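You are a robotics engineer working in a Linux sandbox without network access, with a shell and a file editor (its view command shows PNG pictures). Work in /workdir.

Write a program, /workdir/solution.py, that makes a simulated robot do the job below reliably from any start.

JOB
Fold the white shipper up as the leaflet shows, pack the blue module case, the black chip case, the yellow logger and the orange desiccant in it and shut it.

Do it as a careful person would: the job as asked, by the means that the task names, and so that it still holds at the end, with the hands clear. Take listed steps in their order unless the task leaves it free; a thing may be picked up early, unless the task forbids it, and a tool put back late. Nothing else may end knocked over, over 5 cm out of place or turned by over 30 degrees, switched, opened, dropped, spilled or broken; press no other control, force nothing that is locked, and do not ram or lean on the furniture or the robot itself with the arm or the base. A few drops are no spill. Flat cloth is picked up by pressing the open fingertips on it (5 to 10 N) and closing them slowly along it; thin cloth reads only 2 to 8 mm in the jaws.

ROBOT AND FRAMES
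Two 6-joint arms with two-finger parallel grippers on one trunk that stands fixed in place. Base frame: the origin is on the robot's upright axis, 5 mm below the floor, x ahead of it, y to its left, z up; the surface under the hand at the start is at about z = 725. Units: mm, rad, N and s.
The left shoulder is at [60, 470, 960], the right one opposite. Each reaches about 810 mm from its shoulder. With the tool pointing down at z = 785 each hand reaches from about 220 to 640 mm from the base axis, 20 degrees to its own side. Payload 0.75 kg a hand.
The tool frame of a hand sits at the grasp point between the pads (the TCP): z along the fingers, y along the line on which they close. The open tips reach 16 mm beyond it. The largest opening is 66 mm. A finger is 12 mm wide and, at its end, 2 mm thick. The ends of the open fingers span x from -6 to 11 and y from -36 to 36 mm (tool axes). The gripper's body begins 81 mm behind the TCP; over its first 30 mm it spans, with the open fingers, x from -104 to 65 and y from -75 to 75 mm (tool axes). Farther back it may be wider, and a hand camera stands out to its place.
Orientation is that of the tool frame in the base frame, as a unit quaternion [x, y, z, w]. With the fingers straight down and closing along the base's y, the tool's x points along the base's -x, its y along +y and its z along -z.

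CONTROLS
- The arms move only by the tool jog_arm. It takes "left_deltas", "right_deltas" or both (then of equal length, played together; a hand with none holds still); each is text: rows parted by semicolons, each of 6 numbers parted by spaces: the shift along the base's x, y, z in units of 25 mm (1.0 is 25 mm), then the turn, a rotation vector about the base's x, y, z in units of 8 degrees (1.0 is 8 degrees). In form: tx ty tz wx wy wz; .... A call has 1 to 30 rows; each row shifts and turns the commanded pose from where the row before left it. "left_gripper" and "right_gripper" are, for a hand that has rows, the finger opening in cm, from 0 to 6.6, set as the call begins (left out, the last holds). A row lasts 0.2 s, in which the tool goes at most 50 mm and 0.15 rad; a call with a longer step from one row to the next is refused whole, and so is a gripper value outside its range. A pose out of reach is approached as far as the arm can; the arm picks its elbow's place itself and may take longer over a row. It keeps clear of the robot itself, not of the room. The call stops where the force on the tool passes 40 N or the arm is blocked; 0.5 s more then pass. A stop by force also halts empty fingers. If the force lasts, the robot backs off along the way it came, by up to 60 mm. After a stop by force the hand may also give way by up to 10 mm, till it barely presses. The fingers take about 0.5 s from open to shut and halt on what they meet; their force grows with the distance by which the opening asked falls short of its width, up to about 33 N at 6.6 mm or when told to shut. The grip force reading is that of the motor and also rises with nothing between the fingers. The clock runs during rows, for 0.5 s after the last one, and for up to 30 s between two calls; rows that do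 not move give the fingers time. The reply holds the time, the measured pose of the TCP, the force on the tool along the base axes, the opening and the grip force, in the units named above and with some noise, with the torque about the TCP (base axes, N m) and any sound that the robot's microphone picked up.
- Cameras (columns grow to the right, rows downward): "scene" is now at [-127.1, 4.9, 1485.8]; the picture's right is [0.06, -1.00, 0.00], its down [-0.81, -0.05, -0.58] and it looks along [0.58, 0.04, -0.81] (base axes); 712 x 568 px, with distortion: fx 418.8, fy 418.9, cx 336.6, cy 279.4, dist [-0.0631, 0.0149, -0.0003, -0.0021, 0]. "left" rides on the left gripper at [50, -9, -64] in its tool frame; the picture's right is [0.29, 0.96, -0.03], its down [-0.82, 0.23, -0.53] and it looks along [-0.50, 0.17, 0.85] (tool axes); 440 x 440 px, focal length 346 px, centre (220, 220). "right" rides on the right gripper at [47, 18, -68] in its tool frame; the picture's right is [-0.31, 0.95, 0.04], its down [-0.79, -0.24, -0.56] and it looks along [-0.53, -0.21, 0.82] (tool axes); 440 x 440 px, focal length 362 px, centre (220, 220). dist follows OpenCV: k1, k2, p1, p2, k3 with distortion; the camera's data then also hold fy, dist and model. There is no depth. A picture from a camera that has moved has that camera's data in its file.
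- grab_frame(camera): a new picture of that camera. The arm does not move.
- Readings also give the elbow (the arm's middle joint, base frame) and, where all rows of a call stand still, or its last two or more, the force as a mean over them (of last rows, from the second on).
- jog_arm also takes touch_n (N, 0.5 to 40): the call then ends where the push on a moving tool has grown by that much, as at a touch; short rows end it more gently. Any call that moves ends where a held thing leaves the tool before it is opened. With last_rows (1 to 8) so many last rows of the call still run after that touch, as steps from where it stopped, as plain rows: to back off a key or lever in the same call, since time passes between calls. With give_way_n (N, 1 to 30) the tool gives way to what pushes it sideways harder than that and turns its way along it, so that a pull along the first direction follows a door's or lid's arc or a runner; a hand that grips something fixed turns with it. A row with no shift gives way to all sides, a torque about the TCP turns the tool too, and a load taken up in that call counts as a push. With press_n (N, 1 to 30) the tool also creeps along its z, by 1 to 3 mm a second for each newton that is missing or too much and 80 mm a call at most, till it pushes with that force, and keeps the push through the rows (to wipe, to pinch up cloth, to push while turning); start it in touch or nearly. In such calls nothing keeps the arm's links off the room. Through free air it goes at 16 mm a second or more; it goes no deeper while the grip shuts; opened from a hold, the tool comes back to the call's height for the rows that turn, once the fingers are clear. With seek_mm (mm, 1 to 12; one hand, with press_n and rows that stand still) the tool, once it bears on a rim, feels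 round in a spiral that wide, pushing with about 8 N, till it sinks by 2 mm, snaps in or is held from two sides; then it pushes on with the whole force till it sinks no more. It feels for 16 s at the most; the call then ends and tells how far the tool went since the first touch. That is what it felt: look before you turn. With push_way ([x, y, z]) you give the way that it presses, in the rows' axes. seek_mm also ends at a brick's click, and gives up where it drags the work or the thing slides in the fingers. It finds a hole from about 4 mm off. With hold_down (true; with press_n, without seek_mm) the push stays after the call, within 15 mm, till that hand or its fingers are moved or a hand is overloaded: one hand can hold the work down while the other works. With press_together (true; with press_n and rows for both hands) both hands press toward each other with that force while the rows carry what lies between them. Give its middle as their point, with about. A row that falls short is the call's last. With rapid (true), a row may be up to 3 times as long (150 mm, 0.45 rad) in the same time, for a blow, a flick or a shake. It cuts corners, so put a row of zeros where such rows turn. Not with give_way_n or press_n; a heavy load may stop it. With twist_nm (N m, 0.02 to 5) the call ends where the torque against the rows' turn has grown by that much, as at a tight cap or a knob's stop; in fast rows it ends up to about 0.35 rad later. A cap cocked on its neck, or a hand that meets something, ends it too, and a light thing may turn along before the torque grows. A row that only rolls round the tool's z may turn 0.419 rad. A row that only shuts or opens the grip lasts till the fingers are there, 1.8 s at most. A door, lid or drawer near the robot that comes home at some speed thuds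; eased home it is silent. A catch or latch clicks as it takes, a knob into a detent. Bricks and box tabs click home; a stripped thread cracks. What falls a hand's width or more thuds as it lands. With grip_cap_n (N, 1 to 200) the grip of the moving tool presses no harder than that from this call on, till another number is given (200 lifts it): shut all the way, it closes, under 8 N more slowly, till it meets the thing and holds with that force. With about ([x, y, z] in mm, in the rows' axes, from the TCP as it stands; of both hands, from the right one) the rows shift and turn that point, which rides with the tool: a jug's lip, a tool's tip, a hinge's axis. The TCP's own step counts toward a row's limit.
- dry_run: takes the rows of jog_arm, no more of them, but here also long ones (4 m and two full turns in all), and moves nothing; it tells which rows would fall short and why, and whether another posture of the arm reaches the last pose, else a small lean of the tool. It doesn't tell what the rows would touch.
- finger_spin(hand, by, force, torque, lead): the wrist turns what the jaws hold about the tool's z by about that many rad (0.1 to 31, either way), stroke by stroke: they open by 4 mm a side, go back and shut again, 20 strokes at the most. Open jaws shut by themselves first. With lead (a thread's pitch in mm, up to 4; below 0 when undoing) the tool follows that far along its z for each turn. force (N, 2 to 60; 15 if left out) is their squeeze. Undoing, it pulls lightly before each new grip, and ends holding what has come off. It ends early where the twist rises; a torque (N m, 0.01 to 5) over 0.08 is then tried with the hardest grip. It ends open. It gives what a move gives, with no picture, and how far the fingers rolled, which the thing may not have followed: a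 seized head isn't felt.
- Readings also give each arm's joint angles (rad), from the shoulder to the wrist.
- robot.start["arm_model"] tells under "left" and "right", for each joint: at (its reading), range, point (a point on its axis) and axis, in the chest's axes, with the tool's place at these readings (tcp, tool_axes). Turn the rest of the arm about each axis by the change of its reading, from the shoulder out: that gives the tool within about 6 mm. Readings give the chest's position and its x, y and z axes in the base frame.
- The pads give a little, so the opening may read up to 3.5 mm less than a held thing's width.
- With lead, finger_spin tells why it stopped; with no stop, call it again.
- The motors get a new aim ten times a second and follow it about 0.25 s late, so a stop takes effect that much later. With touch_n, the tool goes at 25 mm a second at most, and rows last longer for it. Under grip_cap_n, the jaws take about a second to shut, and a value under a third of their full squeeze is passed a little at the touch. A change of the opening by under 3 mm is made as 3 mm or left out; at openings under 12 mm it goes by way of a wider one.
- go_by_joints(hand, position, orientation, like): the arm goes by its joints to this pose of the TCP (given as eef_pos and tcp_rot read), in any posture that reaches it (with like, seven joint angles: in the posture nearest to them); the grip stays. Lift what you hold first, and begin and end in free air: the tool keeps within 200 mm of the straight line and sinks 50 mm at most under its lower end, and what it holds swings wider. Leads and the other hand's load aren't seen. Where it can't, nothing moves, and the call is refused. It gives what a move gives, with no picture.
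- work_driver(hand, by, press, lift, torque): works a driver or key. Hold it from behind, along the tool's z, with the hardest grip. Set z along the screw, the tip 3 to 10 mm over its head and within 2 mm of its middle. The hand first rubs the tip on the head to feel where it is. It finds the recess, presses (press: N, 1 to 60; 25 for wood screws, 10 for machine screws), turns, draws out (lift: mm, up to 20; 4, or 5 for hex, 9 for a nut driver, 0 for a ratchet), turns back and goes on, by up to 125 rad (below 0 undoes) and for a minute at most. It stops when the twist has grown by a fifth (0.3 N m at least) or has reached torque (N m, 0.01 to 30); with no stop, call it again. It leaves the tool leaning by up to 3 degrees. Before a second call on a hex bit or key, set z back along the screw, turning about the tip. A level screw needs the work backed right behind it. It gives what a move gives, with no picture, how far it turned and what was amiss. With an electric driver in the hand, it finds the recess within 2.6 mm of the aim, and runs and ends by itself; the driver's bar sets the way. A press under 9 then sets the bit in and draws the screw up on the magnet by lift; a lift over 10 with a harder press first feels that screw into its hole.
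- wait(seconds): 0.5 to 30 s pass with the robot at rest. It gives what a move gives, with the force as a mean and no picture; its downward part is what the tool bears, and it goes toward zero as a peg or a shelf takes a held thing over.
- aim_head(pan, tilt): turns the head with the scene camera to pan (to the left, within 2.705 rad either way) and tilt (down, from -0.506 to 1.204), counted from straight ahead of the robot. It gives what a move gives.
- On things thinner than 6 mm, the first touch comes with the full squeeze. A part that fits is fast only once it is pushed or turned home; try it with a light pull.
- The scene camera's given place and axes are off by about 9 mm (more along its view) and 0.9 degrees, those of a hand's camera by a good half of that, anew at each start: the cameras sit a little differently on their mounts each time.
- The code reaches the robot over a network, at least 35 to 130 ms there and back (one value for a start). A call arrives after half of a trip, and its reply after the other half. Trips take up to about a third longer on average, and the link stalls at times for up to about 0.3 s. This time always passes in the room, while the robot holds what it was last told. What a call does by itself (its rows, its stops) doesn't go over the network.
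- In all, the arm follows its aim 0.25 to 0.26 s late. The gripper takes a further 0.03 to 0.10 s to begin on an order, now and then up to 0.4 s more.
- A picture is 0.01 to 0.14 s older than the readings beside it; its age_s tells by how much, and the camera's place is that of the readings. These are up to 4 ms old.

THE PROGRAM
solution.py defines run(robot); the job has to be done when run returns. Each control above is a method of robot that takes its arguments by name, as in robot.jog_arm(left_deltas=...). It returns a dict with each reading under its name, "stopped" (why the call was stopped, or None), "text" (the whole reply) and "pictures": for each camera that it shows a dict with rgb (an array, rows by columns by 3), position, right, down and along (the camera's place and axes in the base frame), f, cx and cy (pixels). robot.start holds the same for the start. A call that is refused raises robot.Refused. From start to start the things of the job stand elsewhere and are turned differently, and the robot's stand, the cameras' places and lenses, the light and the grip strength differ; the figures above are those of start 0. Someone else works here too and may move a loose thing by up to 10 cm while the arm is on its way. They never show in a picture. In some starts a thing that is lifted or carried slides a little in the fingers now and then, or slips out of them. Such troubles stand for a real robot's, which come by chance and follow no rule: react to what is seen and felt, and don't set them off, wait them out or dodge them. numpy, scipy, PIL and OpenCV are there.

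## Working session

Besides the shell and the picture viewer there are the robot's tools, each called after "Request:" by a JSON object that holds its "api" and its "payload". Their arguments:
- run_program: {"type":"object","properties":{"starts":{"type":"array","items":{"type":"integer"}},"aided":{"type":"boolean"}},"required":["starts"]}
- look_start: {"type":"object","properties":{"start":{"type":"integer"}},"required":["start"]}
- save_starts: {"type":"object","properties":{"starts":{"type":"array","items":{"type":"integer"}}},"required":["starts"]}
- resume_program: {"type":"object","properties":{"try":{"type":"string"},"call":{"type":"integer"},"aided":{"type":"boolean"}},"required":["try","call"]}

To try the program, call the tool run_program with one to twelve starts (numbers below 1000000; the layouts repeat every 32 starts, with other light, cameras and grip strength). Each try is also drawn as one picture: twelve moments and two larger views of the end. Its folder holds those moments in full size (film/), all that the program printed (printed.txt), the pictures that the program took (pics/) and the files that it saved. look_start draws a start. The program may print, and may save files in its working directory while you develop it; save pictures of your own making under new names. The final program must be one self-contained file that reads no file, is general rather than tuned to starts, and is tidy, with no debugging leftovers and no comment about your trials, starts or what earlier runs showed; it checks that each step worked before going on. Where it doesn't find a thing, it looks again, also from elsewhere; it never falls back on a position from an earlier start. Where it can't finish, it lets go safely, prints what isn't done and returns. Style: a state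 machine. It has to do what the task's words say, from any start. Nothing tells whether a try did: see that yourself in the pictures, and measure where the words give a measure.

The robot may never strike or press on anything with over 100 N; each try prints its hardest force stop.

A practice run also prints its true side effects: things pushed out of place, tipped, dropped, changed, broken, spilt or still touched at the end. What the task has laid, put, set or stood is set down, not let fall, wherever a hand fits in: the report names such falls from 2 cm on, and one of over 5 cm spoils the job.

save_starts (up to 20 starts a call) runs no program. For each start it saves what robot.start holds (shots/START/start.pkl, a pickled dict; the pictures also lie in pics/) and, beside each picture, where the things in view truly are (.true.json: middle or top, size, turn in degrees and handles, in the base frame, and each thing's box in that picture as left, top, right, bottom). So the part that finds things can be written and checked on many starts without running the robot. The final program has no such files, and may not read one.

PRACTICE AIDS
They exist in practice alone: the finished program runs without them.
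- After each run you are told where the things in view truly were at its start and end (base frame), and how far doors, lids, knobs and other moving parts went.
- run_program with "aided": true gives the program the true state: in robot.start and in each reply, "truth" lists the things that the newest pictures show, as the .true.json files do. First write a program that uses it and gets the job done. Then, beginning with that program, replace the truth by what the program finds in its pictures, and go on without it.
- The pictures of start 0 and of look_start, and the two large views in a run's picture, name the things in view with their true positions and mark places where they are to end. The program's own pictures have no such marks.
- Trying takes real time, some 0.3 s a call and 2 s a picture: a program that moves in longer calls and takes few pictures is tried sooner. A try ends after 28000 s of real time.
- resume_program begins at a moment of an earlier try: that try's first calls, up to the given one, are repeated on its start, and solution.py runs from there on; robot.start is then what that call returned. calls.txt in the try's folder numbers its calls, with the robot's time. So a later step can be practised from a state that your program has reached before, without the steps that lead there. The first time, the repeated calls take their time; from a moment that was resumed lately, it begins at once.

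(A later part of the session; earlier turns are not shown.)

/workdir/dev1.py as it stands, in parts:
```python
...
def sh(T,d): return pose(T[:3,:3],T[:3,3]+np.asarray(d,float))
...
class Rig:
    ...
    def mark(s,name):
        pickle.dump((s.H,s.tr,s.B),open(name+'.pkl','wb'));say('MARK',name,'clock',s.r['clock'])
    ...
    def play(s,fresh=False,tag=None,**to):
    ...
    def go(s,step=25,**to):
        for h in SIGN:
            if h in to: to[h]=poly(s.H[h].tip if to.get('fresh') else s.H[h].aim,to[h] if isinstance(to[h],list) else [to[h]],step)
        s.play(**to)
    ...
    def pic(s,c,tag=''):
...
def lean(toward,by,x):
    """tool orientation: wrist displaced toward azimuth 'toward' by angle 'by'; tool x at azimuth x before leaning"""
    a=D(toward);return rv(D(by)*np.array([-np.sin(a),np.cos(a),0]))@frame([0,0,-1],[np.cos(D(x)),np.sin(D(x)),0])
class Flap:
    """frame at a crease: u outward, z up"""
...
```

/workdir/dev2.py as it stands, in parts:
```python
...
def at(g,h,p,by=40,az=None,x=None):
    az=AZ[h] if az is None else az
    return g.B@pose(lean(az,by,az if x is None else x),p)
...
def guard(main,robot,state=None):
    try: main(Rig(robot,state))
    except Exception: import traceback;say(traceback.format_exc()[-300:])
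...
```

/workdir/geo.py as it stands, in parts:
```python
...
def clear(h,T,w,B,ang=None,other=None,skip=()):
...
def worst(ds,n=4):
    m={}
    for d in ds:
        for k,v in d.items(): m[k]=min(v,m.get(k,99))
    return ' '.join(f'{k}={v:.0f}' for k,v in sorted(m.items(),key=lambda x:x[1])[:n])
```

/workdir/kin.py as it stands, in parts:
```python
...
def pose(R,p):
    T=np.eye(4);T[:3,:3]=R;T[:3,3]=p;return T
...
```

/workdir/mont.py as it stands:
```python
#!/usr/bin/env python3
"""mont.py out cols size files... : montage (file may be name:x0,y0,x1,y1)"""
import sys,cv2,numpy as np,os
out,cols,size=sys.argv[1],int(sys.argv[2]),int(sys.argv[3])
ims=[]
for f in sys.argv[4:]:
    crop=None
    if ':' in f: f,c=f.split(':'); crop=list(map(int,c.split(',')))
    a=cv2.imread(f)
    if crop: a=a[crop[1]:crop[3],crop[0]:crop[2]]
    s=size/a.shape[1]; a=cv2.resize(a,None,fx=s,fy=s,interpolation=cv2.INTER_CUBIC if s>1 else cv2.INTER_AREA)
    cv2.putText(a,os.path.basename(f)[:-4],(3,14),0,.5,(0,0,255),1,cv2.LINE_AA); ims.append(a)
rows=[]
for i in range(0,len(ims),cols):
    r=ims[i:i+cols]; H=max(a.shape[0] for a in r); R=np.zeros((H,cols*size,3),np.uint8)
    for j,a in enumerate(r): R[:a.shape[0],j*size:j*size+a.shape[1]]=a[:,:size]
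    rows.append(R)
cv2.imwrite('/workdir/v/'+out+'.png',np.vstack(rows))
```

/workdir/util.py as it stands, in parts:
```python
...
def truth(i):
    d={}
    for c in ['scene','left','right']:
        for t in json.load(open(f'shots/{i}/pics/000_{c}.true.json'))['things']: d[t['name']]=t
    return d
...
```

```bash
cd /workdir && cat dev1.py dev2.py solution.py last.sh
```

```text
from kin import *
import pickle,os,cv2
np.set_printoptions(precision=1,suppress=True,linewidth=170)
TIP=pose(np.eye(3),[0,0,16.])
SAG=np.array([0,2.5,3,0,20,0])*1e-3
PLAY=np.array([3.5,16,4,4,4,4])*1e-3
KP=np.array([100.,265,227,30,70,10.4])
OFF7={'left':D([-2.62,-0.31,-0.28,6.76,1.01,0.04]),'right':D([-0.06,-0.08,0.1,0.21,-0.91,-3.04])}
def sh(T,d): return pose(T[:3,:3],T[:3,3]+np.asarray(d,float))
def line(A,B,step=30,turn=.11):
    n=int(np.ceil(max(1,np.linalg.norm(B[:3,3]-A[:3,3])/step,np.linalg.norm(vr(B[:3,:3]@A[:3,:3].T))/turn)))
    return [interp(A,B,(i+1)/n) for i in range(n)]
def poly(A,Ts,step=30,turn=.11):
    out=[]
    for T in Ts: out+=line(A,T,step,turn);A=T
    return out
LOG=open('out.txt' if 'runs' in os.getcwd() else '/dev/stdout','w')
def say(*a): print(*a,file=LOG,flush=True)
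class Hand:
    def __init__(s,h,r):
        s.h=h;s.off=OFF7[h].copy();s.cmd=Tof(r,h);s.dir=np.zeros(6);s.bias=np.zeros(6);s.read(r);s.aim=s.tip;s.push=np.zeros(3);s.next=None
    def read(s,r):
        s.q=qof(r,s.h);s.tip=fk(s.h,s.q+s.off)@TIP;s.F=np.array(r[s.h+'_ft_force']);s.w=r[s.h+'_gripper_width'];s.M=np.array(r[s.h+'_moment'])
    def joints(s,T,near=None):
        q=ik(s.h,T@inv(TIP),near)
        if q is None or (q-s.off<LO).any() or (q-s.off>HI).any(): raise ValueError(f'unreachable {s.h} {T[:3,3]} {q}')
        return q-s.off
    def rows(s,path,fresh):
        Q=[s.q if fresh else s.joints(s.aim,s.q)]
        for T in path: Q.append(s.joints(T,Q[-1]))
        Q=np.array(Q);out=[];s.qc=[]
        for k in range(len(Q)):
            k0=max(k-1,0)
            for j in range(6):
                d=Q[k0+1:k0+4,j]-Q[k0,j];m=np.nonzero(np.abs(d)>.002)[0]
                if len(m): s.dir[j]=np.sign(d[m[0]])
            P,A,T=chain(s.h,Q[k]);F=s.push if s.next is None else s.push+(s.next-s.push)*k/(len(Q)-1)
            qc=Q[k]-SAG*grav(s.h,Q[k])+PLAY*s.dir-s.bias+np.cross(A,(T@TIP)[:3,3]-P)@F*1e-3/KP;T=fk(s.h,qc);s.qc.append(qc)
            out.append(' '.join('%.5f'%v for v in np.r_[(T[:3,3]-s.cmd[:3,3])/25,np.degrees(vr(T[:3,:3]@s.cmd[:3,:3].T))/8]));s.cmd=T
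        s.aim=path[-1];s.qd=Q[-1];s.push=F;s.next=None
        return out
class Rig:
    def __init__(s,robot,state=None):
        s.robot=robot;s.r=robot.start;s.H={h:Hand(h,s.r) for h in SIGN};s.log=[];s.n=0;s.tr={};s.B=np.eye(4)
        if state: s.H,s.tr,s.B=pickle.load(open('/workdir/runs/'+state+'.pkl','rb'))
        else: s.see(robot.start)
        assert all(np.abs(H.q-qof(s.r,h)).max()<.01 for h,H in s.H.items()),'state mismatch'
        s.L,s.R=s.H['left'],s.H['right']
    def mark(s,name):
        pickle.dump((s.H,s.tr,s.B),open(name+'.pkl','wb'));say('MARK',name,'clock',s.r['clock'])
    def took(s,r):
        s.r=r
        for H in s.H.values(): H.read(r)
        x=[l for l in r['text'].split('\n') if not l.startswith(('left_','right_','chest','head','clock')) and 'joints allow' not in l and not l.startswith('stop')]
        if r['stopped']:
            for H in s.H.values(): H.cmd=Tof(r,H.h)
        if x or r['stopped']: say('  !!',r['stopped'],x)
    def jump(s,h,T):
        H=s.H[h];q=H.joints(T);C=fk(h,q)
        s.took(s.robot.go_by_joints(hand=h,position=list(C[:3,3]),orientation=list(Rot.from_matrix(C[:3,:3]).as_quat()),like=list(np.insert(q,2,0))))
        H.cmd=C;H.aim=T;s.log.append(dict(kind='jump',h=h,qc=[q],q=H.q,r=s.r))
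    def play(s,fresh=False,tag=None,**to):
        for h in SIGN:
            if h+'_push' in to: s.H[h].next=s.B[:3,:3]@np.array(to.pop(h+'_push'),float)
        kw={k:to.pop(k) for k in list(to) if k not in SIGN}
        n=max(map(len,to.values()))
        R={h:s.H[h].rows(P+[P[-1]]*(n-len(P)),fresh) for h,P in to.items()}
        for i in range(0,n+1,30):
            s.took(s.robot.jog_arm(**{h+'_deltas':'; '.join(R[h][i:i+30]) for h in R},**kw))
            for h in R: s.log.append(dict(kind='move',h=h,qc=s.H[h].qc[i:i+30],q=s.H[h].q,tag=tag,F=s.H[h].F,M=s.H[h].M,dir=s.H[h].dir.copy(),qd=s.H[h].qd))
        if tag:
            for h in R: H=s.H[h];say(tag,h[0],'aim',app(inv(s.B),H.aim[:3,3]),'err',s.B[:3,:3].T@(H.tip[:3,3]-H.aim[:3,3]),'F',(s.B[:3,:3].T@H.F).round(),'w',H.w)
    def go(s,step=25,**to):
        for h in SIGN:
            if h in to: to[h]=poly(s.H[h].tip if to.get('fresh') else s.H[h].aim,to[h] if isinstance(to[h],list) else [to[h]],step)
        s.play(**to)
    def see(s,g):
        now={t['name'].replace('white shipper','').strip():t for t in g['truth']};s.tr.update(now)
        if '' in now:
            t=now[''];yaw=D(t['yaw'])
            s.Bt=pose(rz(yaw),np.array(t['centre'])-[0,0,1.5])
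            if s.B[2,3]==0: s.B=s.Bt
        return now
    def pic(s,c,tag=''):
        g=s.robot.grab_frame(camera=c);now=s.see(g);s.n+=1;p=g['pictures'][c];a=p['rgb'][...,::-1]
        if c=='scene':
            from vis0 import proj
            u=proj(p,camT(p),app(s.B,[0,30,30])).astype(int);a=a[max(0,u[1]-130):u[1]+110,max(0,u[0]-140):u[0]+140]
        else: a=a[::-1,::-1]
        cv2.imwrite(f'p{s.n:02d}{c[0]}_{tag}.png',a)
        ab=lambda n:''.join(w[0] for w in n.split())
        say('   pic',s.n,c[0],tag,*([now['']['centre'],now['']['yaw'],now['']['tilt']] if '' in now else []),' '.join(f"{ab(n)}={t['now']:.1f}" for n,t in sorted(now.items()) if abs(t.get('now',0))>.5))
        return p
    def save(s): pickle.dump(s.log,open('log.pkl','wb'))
def lean(toward,by,x):
    """tool orientation: wrist displaced toward azimuth 'toward' by angle 'by'; tool x at azimuth x before leaning"""
    a=D(toward);return rv(D(by)*np.array([-np.sin(a),np.cos(a),0]))@frame([0,0,-1],[np.cos(D(x)),np.sin(D(x)),0])
class Flap:
    """frame at a crease: u outward, z up"""
    def __init__(s,B,p,out,lam,xaz):
        s.B=B;s.p=np.r_[p,0.];s.u=np.array([np.cos(D(out)),np.sin(D(out)),0]);s.ax=np.cross(s.u,[0,0,1]);s.R0=lean(xaz if lam>0 else xaz+180,abs(lam),xaz)
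    def at(s,u,z,phi,off=0):
        R=rv(D(phi)*s.ax)
        return s.B@pose(R@s.R0,s.p+u*s.u+[0,0,z]+off*R@s.u)
def radial(h,p,by,roll=0,side=0):
    d=SHOULDER[h]-p;az=np.degrees(np.arctan2(d[1],d[0]));u=unit([d[0],d[1],0])
    return pose(rv(D(side)*u)@lean(az,by,az)@rz(D(roll)),p)
from dev1 import *
AZ={'left':90,'right':-90}
def locate(g):
    g.pic('scene');t=g.tr[''];c=np.array(t['centre']);yaw=D(t['yaw'])
    g.B=pose(rz(yaw),[c[0],c[1],g.B[2,3]])
def ang(g,n): return g.tr[n]['now']
def at(g,h,p,by=40,az=None,x=None):
    az=AZ[h] if az is None else az
    return g.B@pose(lean(az,by,az if x is None else x),p)
def hold(g,h,x,y,by=40,P=18):
    z=3+9*np.sin(D(by))
    g.go(**{h:[at(g,h,[x,y,80],by),at(g,h,[x,y,z+9],by)],h+'_gripper':0})
    g.go(**{h:at(g,h,[x,y,z+1],by)},step=3)
    g.play(**{h:[g.H[h].aim]*4,h+'_push':[0,0,-P]},tag='hold')
def free(g,h,z=80):
    g.play(**{h:[g.H[h].aim]*2,h+'_push':[0,0,0]});g.go(**{h:sh(g.H[h].aim,[0,0,z])})
def away(g,h): g.go(**{h:at(g,h,[-20,-SIGN[h]*330,130],10)},step=40)
def pinch(g,h,f,L=49,roll=35,cap=12,P=20,to=None):
    a=62-L;w=lambda p:a*np.cos(D(p))+np.sqrt(L**2-(a*np.sin(D(p)))**2)
    g.go(**{h:[f.at(-a,80,-2,33),f.at(-a,12,-2,33)],h+'_gripper':6.6},step=35)
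    g.go(**{h:f.at(-a,3.5,-2,33)},step=3)
    g.play(**{h:[f.at(-a,3.5,-2,33)]*4,h+'_push':[0,0,-P]},tag='press')
    g.play(**{h:[f.at(-a,3.5,-2,31.5)]*3+[f.at(-a,3.5,p,w(p)/2) for p in np.arange(0,roll+.1,2.5)],h+'_gripper':0},grip_cap_n=cap,tag='roll');g.pic(h)
    if to is not None:
        g.play(**{h:line(g.H[h].aim,f.at(-1,7,roll,24),2.5),h+'_push':[0,0,0]},tag='lift');g.pic(h)
        g.play(**{h:[b@inv(f.B)@g.H[h].aim for b in line(f.B,to,8,.03)]},tag='carry');g.pic(h);f.B=to;a=1
    g.play(**{h:[g.H[h].aim]*2,h+'_push':[0,0,0],h+'_gripper':min(6.6,g.H[h].w/10+.5)})
    g.go(**{h:f.at(-a,30,roll-15,33)})
    g.go(**{h:f.at(-a,80,0,33),h+'_gripper':6.6},grip_cap_n=200);g.pic(h)
def push(g,h,f,a0,a1,r=38,lam=37,L=49,dwell=10):
    dz=4;arc=lambda a:f.at(r*np.cos(D(a))+1.5*np.sin(D(a)),1.5+r*np.sin(D(a))-1.5*np.cos(D(a))+dz,0,-20)
    u=L*np.cos(D(a0));z=max(7,r*np.sin(D(a0))-6)+dz;H=g.H[h]
    g.go(**{h:[f.at(u+9,80,0,-20),f.at(u+9,z,0,-20)],h+'_gripper':4},step=25)
    g.play(**{h:line(H.aim,f.at(u-3,z,0,-20),4)+[arc(a) for a in np.arange(a0+5,a1+.1,5)]});a=a1
    for i in range(6):
        p=app(inv(g.B),H.tip[:3,3])-f.p;m=np.degrees(np.arctan2(p[2]-dz-1.5,p@f.u+20))+2.4;say('  cmd',a,'meas',round(m,1),'r',np.hypot(p[2]-dz-1.5,p@f.u+20).round(),H.F)
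        if m>a1-2: break
        b=a+min(12,a1-m);g.play(**{h:[arc(x) for x in np.linspace(a,b,3)]});a=b
    g.robot.wait(seconds=dwell);g.pic(h)
    g.play(**{h:[arc(a) for a in np.arange(a,70,-7)]})
    g.go(**{h:sh(g.H[h].aim,[0,0,45])})
def ear(g,h,sx,sy,a1,r=42,z=17,by=33,dwell=9):
    def arc(a,gap=3):
        c,s=np.cos(D(a)),np.sin(D(a));R=lean(AZ[h],by,AZ[h])
        return g.B@pose(R,np.array([sx*(101.5-r*s+gap*c-27),sy*(83.2+r*c+(gap+3)*s),z]))
    g.go(**{h:[sh(arc(0,28),[0,0,60]),arc(0,28)],h+'_gripper':5.4},step=25)
    g.play(**{h:line(arc(0,28),arc(0),6)+[arc(a) for a in np.arange(0,a1+.1,7.5)]},tag='ear');g.robot.wait(seconds=dwell);g.pic(h)
    g.play(**{h:[arc(a,6) for a in np.arange(a1,65,-12)]})
    g.go(**{h:sh(g.H[h].aim,[0,0,60])})
def grab(g,h,f,a0,to,L=49,cap=25):
    ue=L*np.cos(D(a0));s=L*np.sin(D(a0))-3
    g.go(**{h:[f.at(ue/2,70,0),f.at(ue/2,12,0)],h+'_gripper':min(6.6,ue/10+1.2)},step=35)
    g.go(**{h:f.at(ue/2,4,0)},step=3,tag='down')
    P=[f.at(ue/2,4,0)]*2+[f.at(L*np.cos(D(a))-s/np.tan(D(a))/2,1+L*np.sin(D(a))-s,0) for a in np.arange(a0,80,6)]
    g.play(**{h:P,h+'_gripper':0},grip_cap_n=cap,tag='grab');g.pic('scene')
    g.play(**{h:[b@inv(f.B)@g.H[h].aim for b in line(f.B,to,8,.03)]},tag='carry');g.pic('scene');f.B=to
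    g.play(**{h:[g.H[h].aim]*2,h+'_gripper':6.6})
    g.go(**{h:sh(g.H[h].aim,[0,0,50])},grip_cap_n=200);g.pic(h)
def guard(main,robot,state=None):
    try: main(Rig(robot,state))
    except Exception: import traceback;say(traceback.format_exc()[-300:])
def roll_pt(fw,b,r):
    e=lambda a:np.array([np.cos(D(a)),np.sin(D(a))])
    return np.array([0,1.5])+49*e(fw)+6.9*e(fw+b/2)+r*e(fw+b)+1.5*e(fw+b-90)
import sys; sys.path.insert(0,'/workdir')
from dev2 import *
def main(g):
    h='right'
    f=Flap(g.B,[0,-86.6],-90,.01,180)
    I=lambda fw,b,w=66,r=36,roll=0:f.at(*roll_pt(fw,b,r),roll,w/2+1)
    seg=lambda a,b,n,**k:[I(*x,**k) for x in np.linspace(a,b,n+1)[1:]]
    g.go(right=[f.at(20,125,-10),f.at(42,125,0,33),f.at(42,80,0,33)],right_gripper=6.6)
    g.play(right=line(g.R.aim,I(52,49),6)+seg((52,49),(80,85),8),tag='a');g.pic(h)
    g.play(right=seg((80,85),(76,112),6),tag='b');g.pic(h)
    g.play(right=seg((76,112),(86,130),6),right_push=[0,0,-6],tag='c');g.pic(h);g.mark('f2')
    for w,z in ((50,22),(38,20),(26,18),(14,16),(0,16)):
        g.go(right=f.at(-w/2+3 if w<45 else -10,z,0) if w>0 else f.at(-4,z,0),right_gripper=w/10,step=4,tag='w');g.pic(h);say(g.r['text'][-80:] if 'sound' in g.r['text'] else '')
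    g.pic('scene');g.mark('f3')
def run(robot): guard(main,robot,'029_start7/f1')
#!/bin/bash
# last.sh [cols size] : show out.txt of the newest run and montage its p*.png
rm -f /workdir/v/a.png; d=$(ls -d /workdir/runs/*/ | tail -1); cd $d; echo $d; cat out.txt; ls p[0-9]*.png >/dev/null 2>&1 && /workdir/mont.py a ${1:-4} ${2:-330} p[0-9]*.png
grep MARK out.txt | while read a n c t; do echo "$n -> call $(grep " $t s" calls.txt | tail -1)"; done
```

```bash
cd /workdir && cat geo.py o1.py; cat vis0.py; cat util.py mont.py
```

```text
from dev1 import lean,TIP,sh,line,poly
from kin import *
from scipy.spatial import ConvexHull
import itertools
def box(x,y,z): return np.array(list(itertools.product(x,y,z)),float)
class Cx:
    def __init__(s,V,ds=8):
        s.V=V=np.asarray(V,float);H=ConvexHull(V);s.E=np.unique(H.equations.round(4),axis=0);P=[V]
        for a,b in {tuple(sorted(e)) for t in H.simplices for e in itertools.combinations(t,2)}:
            n=int(np.linalg.norm(V[a]-V[b])/ds)
            if n: P.append(np.linspace(V[a],V[b],n+2)[1:-1])
        s.P=np.vstack(P);s.c=V.mean(0);s.r=np.linalg.norm(V-s.c,axis=1).max()
def dist(a,Ta,b,Tb,cap=40):
    if np.linalg.norm(app(Ta,a.c)-app(Tb,b.c))-a.r-b.r>cap: return cap
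    M=inv(Tb)@Ta
    return min(cap,(app(M,a.P)@b.E[:,:3].T+b.E[:,3]).max(1).min(),(app(inv(M),b.P)@a.E[:,:3].T+a.E[:,3]).max(1).min())
FV=np.vstack([box([-5,5],[0,2],[0]),box([-26,17],[4,23],[-51]),box([-32,23],[5,25],[-66]),box([-25,16],[6,26],[-90])])
FING=[Cx(FV,5),Cx(FV*[1,-1,1],5)]
BODY=dict(rail=Cx(box([-38,16],[-75,75],[-115,-88]),15),cam=Cx(box([15,65],[-28,28],[-110,-78]),15),motor=Cx(box([-42,25],[-25,25],[-236,-100]),20),d405=Cx(box([-106,-40],[-25,25],[-165,-110]),15))
FORE=Cx(box([-25,25],[-35,35],[0,300]),30)
def parts(h,T,w):
    out={'f+':(FING[0],T@pose(np.eye(3),[0,w/2,0])),'f-':(FING[1],T@pose(np.eye(3),[0,-w/2,0]))}
    out.update({k:(v,T) for k,v in BODY.items()})
    q=ik(h,T@inv(TIP))
    if q is not None:
        P,A,_=chain(h,q);out['fore']=(FORE,pose(frame(P[3]-P[2],np.cross(A[4],P[3]-P[2])),P[2]))
    return out,q
def reach(h,T):
    q=ik(h,T@inv(TIP));Dd=np.linalg.norm(app(T,[0,0,-215.7])-SHOULDER[h])
    if q is None: return dict(far=595-Dd)
    return dict(far=595-Dd,lim=min(200*(HI-q-[0,.03,0,.15,.1,.15]).min(),200*(q-LO-[0,0,0,.15,0,.15]).min()),sing=100*(q[4]-.15))
def plate(pts): return Cx([[x,y,z] for x,y in pts for z in (0,3)],10)
def sym(p): return p+[(-x,y) for x,y in p[::-1]]
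PAN={'base':(None,None,None,plate(sym([(101.5,-86.6),(101.5,86.5)]))),
 'fw':('base',[0,-86.6],[-1,0],plate(sym([(103,-135.6),(103,-86.6)]))),'wt':('fw',[0,-135.6],[-1,0],plate(sym([(99,-142.5),(99,-135.6)]))),
 'iw':('wt',[0,-142.5],[-1,0],plate(sym([(96,-190.2),(99,-142.5)]))),'bw':('base',[0,86.5],[1,0],plate(sym([(101,86.5),(101,135.7)]))),
 'l':('bw',[0,135.7],[1,0],plate(sym([(97,135.7),(97,298.5)]))),'lf':('l',[0,298.5],[1,0],plate(sym([(92,298.5),(80.7,338.9)])))}
for s,n in ((1,'r'),(-1,'l')):
    m=lambda p:plate([(s*x,y) for x,y in p])
    PAN[n+'s']=('base',[s*101.5,0],[0,-s],m([(101.5,-83.2),(150.4,-83.2),(150.4,83.2),(101.5,83.2)]))
    PAN[n+'fe']=(n+'s',[0,-83.2],[-1,0],m([(104.7,-83.2),(104.7,-143.7),(138.7,-143.7),(148.5,-124),(148.5,-83.2)]))
    PAN[n+'be']=(n+'s',[0,83.2],[1,0],m([(104.7,83.2),(104.7,138.7),(138.5,138.7),(148.5,119),(148.5,83.2)]))
    PAN[n+'lw']=('l',[s*97,0],[0,-s],m([(97,141),(108,144),(120,155),(138,186),(138,275.4),(97,291.8)]))
def panels(ang):
    T={'base':np.eye(4)}
    for n,(par,p,a,_) in PAN.items():
        if par: R=rv(D(ang.get(n,0))*np.r_[a,0.]);p=np.r_[p,1.5];T[n]=T[par]@pose(R,p-R@p)
    return T
PLAT=Cx(box([-100,200],[-600,600],[795,835]),25);LEAF=Cx([[625,y,720] for y in(-350,350)]+[[820,y,z] for y in (-350,350) for z in (720,990)],40)
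def clear(h,T,w,B,ang=None,other=None,skip=()):
    P,q=parts(h,T,w);out=reach(h,T);I=np.eye(4)
    out['plat']=min(dist(c,t,PLAT,I) for c,t in P.values());out['leaf']=min(dist(c,t,LEAF,I) for c,t in P.values())
    out['table']=min(app(t,c.V)[:,2].min()-B[2,3] for k,(c,t) in P.items() if k[0:2] not in('f+','f-'))
    if ang is not None:
        for n,Tn in panels(ang).items():
            for k,(c,t) in P.items():
                if (k,n) not in skip and not(k in('f+','f-') and n in skip): out[k+':'+n]=dist(c,t,PAN[n][3],B@Tn)
    if other is not None:
        O,_=parts(*other)
        for k,(c,t) in P.items():
            for k2,(c2,t2) in O.items(): out[k+'|'+k2]=dist(c,t,c2,t2)
    return out
def worst(ds,n=4):
    m={}
    for d in ds:
        for k,v in d.items(): m[k]=min(v,m.get(k,99))
    return ' '.join(f'{k}={v:.0f}' for k,v in sorted(m.items(),key=lambda x:x[1])[:n])
from geo import *
from dev1 import Flap,radial
B=pose(np.eye(3),[415,-50,720])
for sx in (-1,1):
  n='rs' if sx>0 else 'ls'
  for y0,lam in ((-55,5),(-55,10),(-45,15),(-10,35)):
    f=Flap(B,[sx*101.5,y0],90-90*sx,lam,-90)
    print('pinch',sx,y0,lam,worst([clear('right',f.at(-13,3.5,p,31),62,B,{n:p*1.28},skip=PAN) for p in (-2,15,35)]))
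  for y0,lam,hx,hy,by in ((-15,30,0,15,35),(-15,35,0,15,35),(-20,35,0,20,38),(-20,30,0,20,38),(-25,30,0,25,35)):
    f=Flap(B,[sx*101.5,y0],90-90*sx,lam,-90);K=B@pose(lean(90,by,90),[hx,hy,3+5*np.sin(D(by))])
    P=[(f.at(40*np.cos(D(a)),40*np.sin(D(a))+3,0,-20),40,{n:a}) for a in (15,60,100,135)]
    print('   push',y0,lam,hy,by,worst([clear('right',T,w,B,a,other=('left',K,0),skip=PAN) for T,w,a in P]),'|',worst([clear('left',K,0,B,a,skip=['base']) for T,w,a in P],2))
from kin import *
import cv2
from scipy.ndimage import map_coordinates
from scipy.optimize import least_squares
def proj(p,T,X):
    """T: camera pose"""
    c=app(inv(T),X);z=np.maximum(c[...,2],1.);x,y=c[...,0]/z,c[...,1]/z
    if 'dist' in p:
        k1,k2,p1,p2,k3=p['dist'];r2=np.minimum(x*x+y*y,4);k=1+k1*r2+k2*r2*r2+k3*r2**3
        x,y=x*k+2*p1*x*y+p2*(r2+2*x*x),y*k+p1*(r2+2*y*y)+2*p2*x*y
    return np.stack([x*p['f']+p['cx'],y*p.get('fy',p['f'])+p['cy']],-1)
def rect(p,T,xr,yr,s):
    X,Y=np.meshgrid(np.arange(xr[0],xr[1],1/s),np.arange(yr[1],yr[0],-1/s))
    u=proj(p,T,np.stack([X,Y,0*X],-1)).astype(np.float32)
    return cv2.remap(p['rgb'],u[...,0],u[...,1],cv2.INTER_CUBIC)
def grid(a,xr,yr,s,st=10):
    a=a.copy();b=a.copy()
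    for x in range(int(np.ceil(xr[0]/st)*st),xr[1],st):
        u=int((x-xr[0])*s);cv2.line(b,(u,0),(u,a.shape[0]),(255,0,0) if x%50 else (0,0,255),1)
        if x%50==0: cv2.putText(a,str(x),(u+2,12),0,.45,(0,255,255),1)
    for y in range(int(np.ceil(yr[0]/st)*st),yr[1],st):
        v=int((yr[1]-y)*s);cv2.line(b,(0,v),(a.shape[1],v),(255,0,0) if y%50 else (0,0,255),1)
        if y%50==0: cv2.putText(a,str(y),(2,v-2),0,.45,(0,255,255),1)
    return cv2.addWeighted(a,.8,b,.2,0)
HALF=np.array([(0,-190.5),(39,-190.5),(40,-193.5),(72,-193.5),(73,-190.5),(96.5,-190.5),(99.5,-142.5),(104.5,-142),(140,-142),(148,-125),(150.3,-83),(150.3,83),(148,121),(139,138.5),(105,138.5),(108,144),(122,157),(133,175),(138,188),(138,276),(97,293),(97,298.5),(92,298.5),(81,339),(0,339)])
def outline(half=HALF,ds=5,ref=HALF):
    P=[];N=[]
    for sx in (1,-1):
        for a,b,a0,b0 in zip(half[:-1],half[1:],ref[:-1],ref[1:]):
            L=np.linalg.norm(b0-a0)
            if L<10: continue
            n=int(L/ds);t=unit(b-a)
            for u in (np.arange(n)+.5)/n:
                P.append(np.r_[(a+u*(b-a))*[sx,1],0]);N.append([t[1]*sx,-t[0],0])
    return np.array(P),np.array(N)
def gray(p):
    if 'g' not in p: p['g']=cv2.GaussianBlur(p['rgb'].astype(np.float32).min(2),(0,0),.7)
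    return p['g']
def samp(g,u): return map_coordinates(g,[u[...,1],u[...,0]],order=1,mode='nearest')
def imnorm(p,T,P,N):
    u=proj(p,T,P);t=proj(p,T,P+np.cross([0,0,1],N))-u;n=np.c_[t[:,1],-t[:,0]];n/=np.linalg.norm(n,axis=1)[:,None]+1e-9
    n*=np.sign(((proj(p,T,P+N)-u)*n).sum(1))[:,None];return u,n
def inside(p,u,mask=None,m=3):
    H,W=p['rgb'].shape[:2];k=(u[...,0]>m)&(u[...,0]<W-1-m)&(u[...,1]>m)&(u[...,1]<H-1-m)
    if mask is not None: k&=~mask[u[...,1].clip(0,H-1).astype(int),u[...,0].clip(0,W-1).astype(int)]
    return k
def match(p,u,n,reach,mask=None):
    s=np.arange(-reach-1,reach+1.01,.25);pts=u[:,None]+s[None,:,None]*n[:,None]
    v=samp(gray(p),pts);d=(v[:,:-8]-v[:,8:])*inside(p,pts[:,4:-4],mask);s=s[4:-4]
    k=(d*(1-.3*(s/reach)**2*(reach>4))).argmax(1);i=np.arange(len(u));st=d[i,k]
    return u+s[k][:,None]*n,(st>14)&(k>0)&(k<len(s)-1)
def dT(x): return pose(rv(x[3:6]),x[:3])
def coarse(p,T,P,N,mask):
    g=cv2.GaussianBlur(gray(p),(0,0),2.5);gy,gx=np.gradient(g);best=(-1,None)
    for a in np.arange(-.13,.131,.01):
      for b in np.arange(-.13,.131,.01):
        for c in (-.06,-.03,0,.03,.06):
            T2=T@dT(np.array([0,0,0,a,b,c]));u,n=imnorm(p,T2,P[::3],N[::3]);k=inside(p,u,mask);ui=u[k].round().astype(int)
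            sc=np.clip(-(gx[ui[:,1],ui[:,0]]*n[k,0]+gy[ui[:,1],ui[:,0]]*n[k,1]),-3,10).sum()
            if sc>best[0]: best=(sc,T2)
    return best[1]
def fitcam(p,T0,P,N,mask,T=None,sig=(15,.06),reaches=(10,6,3,2)):
    x=np.zeros(6)
    if T is not None: E=inv(T0)@T;x=np.r_[E[:3,3],vr(E[:3,:3])]
    for reach in reaches:
        u,n=imnorm(p,T0@dT(x),P,N);m,k=match(p,u,n,reach,mask);k&=app(inv(T0@dT(x)),P)[:,2]>20
        f=lambda x:np.r_[((proj(p,T0@dT(x),P[k])-m[k])*n[k]).sum(1),x[:3]/sig[0],x[3:]/sig[1]]
        r=least_squares(f,x,loss='cauchy',f_scale=max(.7,reach/4),x_scale=[1,1,1,.003,.003,.003]);x=r.x
    return T0@dT(x),x,k,m,n,np.median(np.abs(r.fun[:-6]))
import json,pickle,numpy as np
def truth(i):
    d={}
    for c in ['scene','left','right']:
        for t in json.load(open(f'shots/{i}/pics/000_{c}.true.json'))['things']: d[t['name']]=t
    return d
def start(i): return pickle.load(open(f'shots/{i}/start.pkl','rb'))
#!/usr/bin/env python3
"""mont.py out cols size files... : montage (file may be name:x0,y0,x1,y1)"""
import sys,cv2,numpy as np,os
out,cols,size=sys.argv[1],int(sys.argv[2]),int(sys.argv[3])
ims=[]
for f in sys.argv[4:]:
    crop=None
    if ':' in f: f,c=f.split(':'); crop=list(map(int,c.split(',')))
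    a=cv2.imread(f)
    if crop: a=a[crop[1]:crop[3],crop[0]:crop[2]]
    s=size/a.shape[1]; a=cv2.resize(a,None,fx=s,fy=s,interpolation=cv2.INTER_CUBIC if s>1 else cv2.INTER_AREA)
    cv2.putText(a,os.path.basename(f)[:-4],(3,14),0,.5,(0,0,255),1,cv2.LINE_AA); ims.append(a)
rows=[]
for i in range(0,len(ims),cols):
    r=ims[i:i+cols]; H=max(a.shape[0] for a in r); R=np.zeros((H,cols*size,3),np.uint8)
    for j,a in enumerate(r): R[:a.shape[0],j*size:j*size+a.shape[1]]=a[:,:size]
    rows.append(R)
cv2.imwrite('/workdir/v/'+out+'.png',np.vstack(rows))
```

```bash
cd /workdir && ls v | head -50; ls runs; cat runs/030_start7/out.txt; ls runs/030_start7 runs/030_start7/film; python3 -c "
from util import *
for k,t in truth(7).items(): print(k, {a:b for a,b in t.items() if a not in ('name','box')})"
```

```text
a.png
b.png
m0.png
m1.png
m2.png
m3.png
z0.png
003_start0
004_start0
005_start7
006_start7
007_start7
008_start7
009_start7
010_start7
011_start7
012_start7
013_start7
014_start7
015_start7
016_start7
017_start7
018_start7
019_start7
020_start7
021_start7
022_start7
023_start7
024_start7
025_start7
026_start7
027_start7
028_start7
029_start7
030_start7
a r aim [  0.  -91.   66.3] err [ 0.7  1.2 -0.6] F [-6. -6.  4.] w 65.9
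   pic 1 r  [414.0, -60.0, 717.0] -1.0 0 fw=89.5 iw=42.5 lbe=74.4 lfe=91.8 ls=82.2 rbe=76.1 rfe=93.3 rs=79.0 wt=31.4
b r aim [  0.  -92.   50.6] err [1.  6.1 3.9] F [-1. -1.  8.] w 65.9
   pic 2 r  [414.0, -60.0, 717.0] -1.0 0 fw=91.2 iw=55.0 lbe=74.4 lfe=96.0 ls=82.1 rbe=76.1 rfe=95.9 rs=81.2 wt=38.6
c r aim [  0.  -88.   33.8] err [4.  5.9 4.1] F [-4. -5. 14.] w 65.8
   pic 3 r  [414.0, -60.0, 717.0] -1.0 0 fw=90.8 iw=90.9 lbe=74.4 lfe=92.8 ls=83.0 rbe=76.1 rfe=92.7 rs=82.6 wt=29.7
MARK f2 clock 293.3
w r aim [  0.  -76.6  22. ] err [-2.   4.2 -4.1] F [-2.  0.  4.] w 50.3
   pic 4 r  [414.0, -60.0, 717.0] -1.0 0 fw=87.2 iw=96.1 lbe=74.4 lfe=89.2 ls=84.2 rbe=76.1 rfe=89.1 rs=84.2 wt=30.7

w r aim [  0.  -70.6  20. ] err [-3.2 -1.2 -5.4] F [-5. -6.  7.] w 39.1
   pic 5 r  [414.0, -63.0, 717.0] -1.0 0 fw=87.9 iw=103.4 lbe=74.4 lfe=89.3 ls=84.5 rbe=76.0 rfe=89.3 rs=84.5 wt=27.1

w r aim [  0.  -76.6  18. ] err [-2.6  4.8 -3.6] F [ 8. 11. -3.] w 38.2
   pic 6 r  [414.0, -63.0, 717.0] -1.0 0 fw=88.1 iw=110.1 lbe=74.4 lfe=89.3 ls=84.6 rbe=76.0 rfe=89.3 rs=84.6 wt=20.1

w r aim [  0.  -82.6  16. ] err [-2.3 11.1 -0.7] F [10. 16. -5.] w 38.2
   pic 7 r  [414.0, -63.0, 717.0] -1.0 0 fw=87.9 iw=111.2 lbe=74.4 lfe=89.3 ls=84.8 rbe=76.0 rfe=89.2 rs=84.8 wt=19.0

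w r aim [  0.  -82.6  16. ] err [-2.9 10.5 -1.1] F [11. 14. -4.] w 37.9
   pic 8 r  [414.0, -63.0, 717.0] -1.0 0 fw=87.7 iw=111.7 lbe=74.4 lfe=89.2 ls=85.0 rbe=76.0 rfe=89.2 rs=85.0 wt=18.6

   pic 9 s  [414.0, -63.0, 717.0] -1.0 0 fw=87.7 iw=111.8 lbe=74.4 lfe=89.2 ls=85.1 rbe=76.0 rfe=89.2 rs=85.0 wt=18.6
MARK f3 clock 301.1
runs/030_start7:
calls.txt
f2.pkl
f3.pkl
film
film.png
out.txt
p01r_.png
p02r_.png
p03r_.png
p04r_.png
p05r_.png
p06r_.png
p07r_.png
p08r_.png
p09s_.png
pics
printed.txt
solution.py

runs/030_start7/film:
00_46s.png
01_61s.png
02_73s.png
03_104s.png
04_125s.png
05_152s.png
06_172s.png
07_198s.png
08_222s.png
09_268s.png
10_297s.png
11_301s.png
white shipper {'centre': [443.0, -56.0, 717.0], 'size': [203.0, 173.0, 3.0], 'yaw': 11.0, 'tilt': 0, 'foot_top_z': [715.0, 718.0]}
blue module case {'centre': [545.0, -388.0, 723.0], 'size': [97.0, 37.0, 16.0], 'yaw': -109.0, 'tilt': 0, 'foot_top_z': [715.0, 731.0]}
white shipper inside {'top': [443.0, -55.0, 718.0], 'size': [176.0, 136.0], 'yaw': 11.0}
black chip case {'centre': [335.0, 446.0, 724.0], 'size': [54.0, 44.0, 18.0], 'yaw': 71.0, 'tilt': 0, 'foot_top_z': [715.0, 733.0]}
yellow logger {'centre': [459.0, -474.0, 724.0], 'size': [73.0, 38.0, 17.0], 'yaw': 98.0, 'tilt': 0, 'foot_top_z': [715.0, 732.0]}
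orange desiccant {'centre': [458.0, 402.0, 724.0], 'size': [48.0, 48.0, 18.0], 'yaw': -28.0, 'tilt': 0, 'foot_top_z': [715.0, 733.0]}
white shipper left front ear {'centre': [340.0, -190.0, 717.0], 'handles': [[354.0, -211.0, 717.0]], 'moves': 'turns', 'axis': [-0.98, -0.18, 0.0], 'pivot': [334.0, -162.0, 717.0], 'now': -0.0, 'shut_open': [90.0, 0.0]}
white shipper front wall {'centre': [463.0, -166.0, 717.0], 'moves': 'turns', 'axis': [-0.98, -0.18, 0.0], 'pivot': [459.0, -142.0, 717.0], 'now': -0.0, 'shut_open': [90.0, 0.0]}
white shipper wall top {'centre': [469.0, -193.0, 717.0], 'moves': 'turns', 'axis': [-0.98, -0.18, 0.0], 'pivot': [468.0, -190.0, 717.0], 'now': -0.0, 'shut_open': [90.0, 0.0]}
white shipper inner wall {'centre': [474.0, -220.0, 717.0], 'handles': [[477.0, -236.0, 717.0]], 'moves': 'turns', 'axis': [-0.98, -0.18, 0.0], 'pivot': [469.0, -196.0, 717.0], 'now': -0.0, 'shut_open': [90.0, 0.0]}
white shipper left side {'centre': [319.0, -80.0, 717.0], 'moves': 'turns', 'axis': [-0.18, 0.98, 0.0], 'pivot': [343.0, -75.0, 717.0], 'now': 0.0, 'shut_open': [90.0, 0.0]}
white shipper lid {'centre': [403.0, 157.0, 717.0], 'moves': 'turns', 'axis': [0.98, 0.18, 0.0], 'pivot': [418.0, 77.0, 717.0], 'now': 0.0, 'shut_open': [90.0, 0.0]}
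white shipper lid flap {'centre': [384.0, 257.0, 717.0], 'handles': [[382.0, 270.0, 717.0]], 'moves': 'turns', 'axis': [0.98, 0.18, 0.0], 'pivot': [388.0, 237.0, 717.0], 'now': 0.0, 'shut_open': [90.0, 0.0]}
white shipper left lid wing {'centre': [288.0, 139.0, 717.0], 'handles': [[273.0, 147.0, 717.0]], 'moves': 'turns', 'axis': [-0.18, 0.98, 0.0], 'pivot': [308.0, 139.0, 717.0], 'now': 0.0, 'shut_open': [90.0, 0.0]}
white shipper back wall {'centre': [422.0, 53.0, 717.0], 'moves': 'turns', 'axis': [0.98, 0.18, 0.0], 'pivot': [427.0, 29.0, 717.0], 'now': -0.0, 'shut_open': [90.0, 0.0]}
white shipper right lid wing {'centre': [516.0, 182.0, 717.0], 'handles': [[528.0, 195.0, 717.0]], 'moves': 'turns', 'axis': [0.18, -0.98, 0.0], 'pivot': [498.0, 175.0, 717.0], 'now': 0.0, 'shut_open': [90.0, 0.0]}
```

View /workdir/start0/pics/000_scene.png

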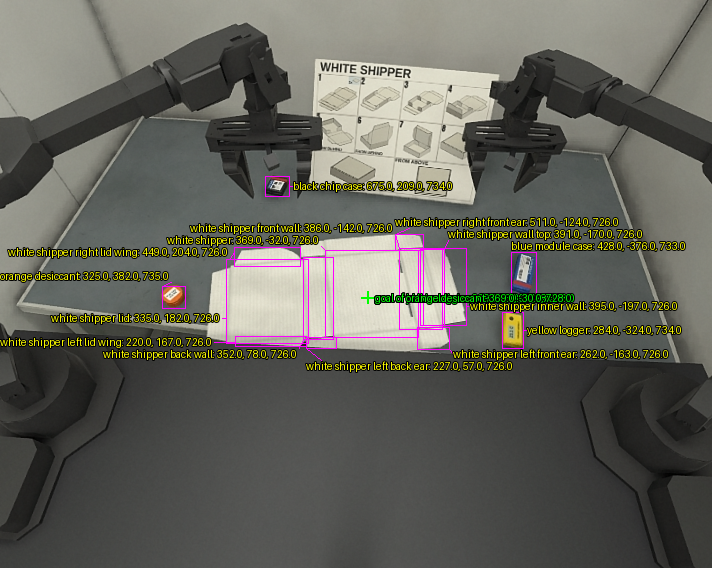

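```bash
cd /workdir && cat > solution.py <<'E'
import sys; sys.path.insert(0,'/workdir')
from dev2 import *
def main(g):
    h='right'
    f=Flap(g.B,[0,-86.6],-90,.01,180)
    g.go(right=f.at(-1,33,0),right_gripper=5.4,step=6,tag='w',right_push=[0,0,-4])
    for w,z in ((40,33),(30,32),(22,28),(14,24),(0,22)):
        g.go(right=f.at(-w/2+1.5 if w<35 else -8,z,0) if w>0 else f.at(-3.5,z,0),right_gripper=w/10,step=8,tag='w');g.pic(h)
    g.play(right=[g.R.aim]*4,right_push=[0,0,-15],tag='p');g.pic(h)
    g.play(right=[g.R.aim]*2,right_push=[0,0,0]);g.play(right=[g.R.aim]*2,right_gripper=4);g.pic(h)
    g.go(right=sh(g.R.aim,[0,0,60]));g.pic(h)
    g.pic('scene');g.mark('f3')
def run(robot): guard(main,robot,'030_start7/f2')
E
```

```text
(no output)
```

Request:
{"api": "resume_program", "payload": {"try": "030_start7", "call": 122, "aided": true}}

```text
start 7: the program ran to its end; ended at 308 s after 19 calls; force stops 0; side effects: shipper is still touched; picture: runs/031_start7/film.png
truly, at the start (base frame, mm): white shipper middle [443.0, -56.0, 717.0], turned 11.0 degrees; blue module case middle [545.0, -388.0, 723.0], turned -109.0 degrees; white shipper inside top [443.0, -55.0, 718.0], turned 11.0 degrees; black chip case middle [335.0, 446.0, 724.0], turned 71.0 degrees; yellow logger middle [459.0, -474.0, 724.0], turned 98.0 degrees; orange desiccant middle [458.0, 402.0, 724.0], turned -28.0 degrees; white shipper left front ear middle [340.0, -190.0, 717.0], turned to -0.0 degrees (shut 90.0, open 0.0); white shipper front wall middle [463.0, -166.0, 717.0], turned to -0.0 degrees (shut 90.0, open 0.0); white shipper wall top middle [469.0, -193.0, 717.0], turned to -0.0 degrees (shut 90.0, open 0.0); white shipper inner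 wall middle [474.0, -220.0, 717.0], turned to -0.0 degrees (shut 90.0, open 0.0); white shipper left side middle [319.0, -80.0, 717.0], turned to 0.0 degrees (shut 90.0, open 0.0); white shipper lid middle [403.0, 157.0, 717.0], turned to 0.0 degrees (shut 90.0, open 0.0); white shipper lid flap middle [384.0, 257.0, 717.0], turned to 0.0 degrees (shut 90.0, open 0.0); white shipper left lid wing middle [288.0, 139.0, 717.0], turned to 0.0 degrees (shut 90.0, open 0.0); white shipper back wall middle [422.0, 53.0, 717.0], turned to -0.0 degrees (shut 90.0, open 0.0); white shipper right lid wing middle [516.0, 182.0, 717.0], turned to 0.0 degrees (shut 90.0, open 0.0)
truly, at the end (base frame, mm): white shipper middle [414.0, -61.0, 717.0], turned -1.0 degrees; blue module case middle [545.0, -388.0, 723.0], turned -109.0 degrees; white shipper inside top [414.0, -59.0, 718.0], turned -1.0 degrees; black chip case middle [335.0, 446.0, 724.0], turned 71.0 degrees; yellow logger middle [459.0, -474.0, 724.0], turned 98.0 degrees; orange desiccant middle [458.0, 402.0, 724.0], turned -28.0 degrees; white shipper inner wall middle [413.0, -156.0, 774.0], turned to 69.2 degrees (shut 90.0, open 0.0); white shipper wall top middle [413.0, -177.0, 759.0], turned to 30.8 degrees (shut 90.0, open 0.0); white shipper back wall middle [415.0, 51.0, 717.0], turned to 0.1 degrees (shut 90.0, open 0.0); white shipper front wall middle [413.0, -162.0, 736.0], turned to 52.8 degrees (shut 90.0, open 0.0); white shipper left back ear middle [339.0, 31.0, 742.0], turned to 74.4 degrees (shut 90.0, open 0.0); white shipper left front ear middle [340.0, -145.0, 742.0], turned to 85.7 degrees (shut 90.0, open 0.0); white shipper left side middle [312.0, -59.0, 741.0], turned to 87.7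 degrees (shut 90.0, open 0.0); white shipper right side middle [519.0, -62.0, 741.0], turned to 81.3 degrees (shut 90.0, open 0.0); white shipper lid middle [416.0, 157.0, 717.0], turned to -0.1 degrees (shut 90.0, open 0.0); white shipper left lid wing middle [301.0, 161.0, 717.0], turned to 0.1 degrees (shut 90.0, open 0.0)
truly, parts that move: white shipper left front ear turns from 90 (shut) to 0 (open) degrees: -0 at the start, -0 to 96 on the way, 85.7 at the end; white shipper front wall turns from 90 (shut) to 0 (open) degrees: -0 at the start, -0 to 91.2 on the way, 52.8 at the end; white shipper wall top turns from 90 (shut) to 0 (open) degrees: -0 at the start, -0 to 59.5 on the way, 30.8 at the end; white shipper inner wall turns from 90 (shut) to 0 (open) degrees: -0 at the start, -0 to 122 on the way, 69.2 at the end; white shipper left side turns from 90 (shut) to 0 (open) degrees: 0 at the start, 0 to 87.8 on the way, 87.7 at the end; white shipper lid turns from 90 (shut) to 0 (open) degrees: 0 at the start, -0.1 to 0 on the way, -0.1 at the end; white shipper lid flap turns from 90 (shut) to 0 (open) degrees: 0 at the start, 0 to 0 on the way, 0 at the end; white shipper left lid wing turns from 90 (shut) to 0 (open) degrees: 0 at the start, 0 to 0.1 on the way, 0.1 at the end
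```

```bash
cd /workdir && ./last.sh 5 260
```

```text
/workdir/runs/031_start7/
w r aim [  0.  -85.6  33. ] err [2.7 4.5 1. ] F [-1. -2.  9.] w 54.2
w r aim [  0.  -78.6  33. ] err [1.8 2.2 0.2] F [-4. -4.  8.] w 40.3
   pic 1 r  [414.0, -61.0, 717.0] -1.0 0 fw=88.4 iw=98.4 lbe=74.4 lfe=89.4 ls=83.9 rfe=89.4 rs=83.9 wt=33.7
w r aim [  0.  -73.1  32. ] err [ 1.  -0.7 -0.5] F [-7. -8. 10.] w 30.7
   pic 2 r  [414.0, -61.0, 717.0] -1.0 0 fw=89.6 iw=102.3 lbe=74.4 lfe=90.7 ls=84.4 rfe=90.7 rs=84.4 wt=33.6
w r aim [  0.  -77.1  28. ] err [1.2 0.9 2. ] F [-2. -2. 18.] w 24.4
   pic 3 r  [414.0, -61.0, 717.0] -1.0 0 fw=90.6 iw=109.5 lbe=74.4 lfe=91.4 ls=85.2 rfe=91.4 rs=85.2 wt=35.0
w r aim [ -0.  -81.1  24. ] err [1.7 1.6 4.1] F [-5. -3. 22.] w 18.1
   pic 4 r  [414.0, -61.0, 717.0] -1.0 0 fw=89.5 iw=116.0 lbe=74.4 lfe=89.6 ls=86.3 rfe=89.6 rs=86.3 wt=41.7
w r aim [ -0.  -83.1  22. ] err [ 2.1 -0.7  3.1] F [-6. -7. 18.] w 8.1
   pic 5 r  [414.0, -61.0, 717.0] -1.0 0 fw=90.6 iw=121.8 lbe=74.4 lfe=90.0 ls=87.6 rfe=90.0 rs=87.6 wt=57.2
p r aim [ -0.  -83.1  22. ] err [ 2.3 -0.9  3.1] F [-4. -5. 28.] w 8.0
   pic 6 r  [414.0, -61.0, 717.0] -1.0 0 fw=90.5 iw=120.2 lbe=74.4 lfe=90.0 ls=87.7 rfe=90.0 rs=87.7 wt=59.1
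   pic 7 r  [414.0, -61.0, 717.0] -1.0 0 fw=88.2 iw=106.3 lbe=74.4 lfe=89.4 ls=87.8 rfe=89.4 rs=87.6 wt=46.0
   pic 8 r  [414.0, -61.0, 717.0] -1.0 0 fw=52.8 iw=69.2 lbe=74.4 lfe=85.7 ls=87.7 rfe=80.9 rs=81.3 wt=30.8
   pic 9 s  [414.0, -61.0, 717.0] -1.0 0 fw=52.8 iw=69.2 lbe=74.4 lfe=85.7 ls=87.7 rs=81.3 wt=30.8
MARK f3 clock 307.4
f3 -> call 139 307.4 s jog_arm
```

```bash
cd /workdir
cat > o2.py <<'E'
from geo import *
from dev1 import Flap,radial
B=pose(np.eye(3),[414,-60,716])
A=dict(fw=90,wt=60,iw=120,ls=88,rs=88,lfe=90,rfe=90,lbe=75,rbe=75)
for xf,lam in ((0,.01),(30,-10),(45,-12),(45,.01),(56,.01)):
  f=Flap(B,[xf,-86.6],-90,lam,180);F=f.at(-3.5,22,0)
  print('F',xf,lam,worst([clear('right',F,8,B,A,skip=['fw','wt','iw','lfe','rfe'])]))
  for xk,az,by,x in ((-50,90,50,90),(-60,120,50,120),(-50,135,50,135),(-60,110,42,0),(-50,125,45,0),(-50,125,45,35),(-60,125,45,20)):
    K=B@pose(lean(az,by,x),[xk,-90,52])
    print('   K',xk,az,by,x,worst([clear('left',K,0,B,A,other=('right',F,8),skip=['fw','wt','iw','lfe'])]))
E
python3 o2.py
```

```text
F 0 0.01 f+:base=19 f-:base=19 cam:wt=33 plat=40
   K -50 90 50 90 rail|rail=-10 f+|cam=-9 f-|cam=-9 d405|motor=-0
   K -60 120 50 120 f+|cam=-9 sing=-4 rail|rail=1 cam:ls=2
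   K -50 135 50 135 f+|cam=-10 f-|cam=2 cam:ls=2 rail|rail=7
   K -60 110 42 0 f+|cam=-10 cam|rail=-2 cam|cam=-2 cam|motor=1
   K -50 125 45 0 f+|cam=-10 cam|cam=-5 cam|motor=2 plat=3
   K -50 125 45 35 f+|cam=-10 cam|rail=1 cam|cam=3 rail|cam=5
   K -60 125 45 20 f+|cam=-5 plat=-1 cam|cam=1 f-|cam=8
F 30 -10 f+:base=17 f-:base=17 f+:rs=30 f-:rs=30
   K -50 90 50 90 f+|cam=4 rail|rail=5 rail|cam=6 rail|motor=11
   K -60 120 50 120 sing=-4 cam:ls=2 f-:ls=13 f+:ls=20
   K -50 135 50 135 cam:ls=2 f-:ls=15 f+:ls=20 sing=21
   K -60 110 42 0 cam|cam=2 rail:ls=11 f-:ls=15 plat=16
   K -50 125 45 0 plat=3 rail:ls=5 cam|cam=9 f-:ls=13
   K -50 125 45 35 rail:ls=8 plat=13 sing=14 f-:ls=16
   K -60 125 45 20 plat=-1 rail:ls=10 f-:ls=11 sing=13
F 45 -12 f+:base=17 f-:base=17 f+:rs=19 f-:rs=19
   K -50 90 50 90 rail|cam=6 rail|motor=17 f+|cam=19 rail|rail=19
   K -60 120 50 120 sing=-4 cam:ls=2 f-:ls=13 f+:ls=20
   K -50 135 50 135 cam:ls=2 f-:ls=15 f+:ls=20 sing=21
   K -60 110 42 0 rail:ls=11 f-:ls=15 plat=16 cam|cam=17
   K -50 125 45 0 plat=3 rail:ls=5 f-:ls=13 sing=14
   K -50 125 45 35 rail:ls=8 plat=13 sing=14 f-:ls=16
   K -60 125 45 20 plat=-1 rail:ls=10 f-:ls=11 sing=13
F 45 0.01 f+:base=19 f-:base=19 f+:rs=29 f-:rs=29
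   K -50 90 50 90 rail|rail=4 f+|cam=5 rail|cam=8 rail|motor=10
   K -60 120 50 120 sing=-4 cam:ls=2 f-:ls=13 f+:ls=20
   K -50 135 50 135 cam:ls=2 f-:ls=15 f+:ls=20 sing=21
   K -60 110 42 0 cam|cam=6 rail:ls=11 f-:ls=15 plat=16
   K -50 125 45 0 plat=3 rail:ls=5 cam|cam=10 f-:ls=13
   K -50 125 45 35 rail:ls=8 plat=13 sing=14 f-:ls=16
   K -60 125 45 20 plat=-1 rail:ls=10 f-:ls=11 sing=13
F 56 0.01 f+:base=19 f-:base=19 f+:rs=22 f-:rs=22
   K -50 90 50 90 rail|cam=8 rail|motor=10 rail|rail=15 f+|cam=15
   K -60 120 50 120 sing=-4 cam:ls=2 f-:ls=13 f+:ls=20
   K -50 135 50 135 cam:ls=2 f-:ls=15 f+:ls=20 sing=21
   K -60 110 42 0 cam|cam=8 rail:ls=11 f-:ls=15 plat=16
   K -50 125 45 0 plat=3 rail:ls=5 f-:ls=13 sing=14
   K -50 125 45 35 rail:ls=8 plat=13 sing=14 f-:ls=16
   K -60 125 45 20 plat=-1 rail:ls=10 f-:ls=11 sing=13
```

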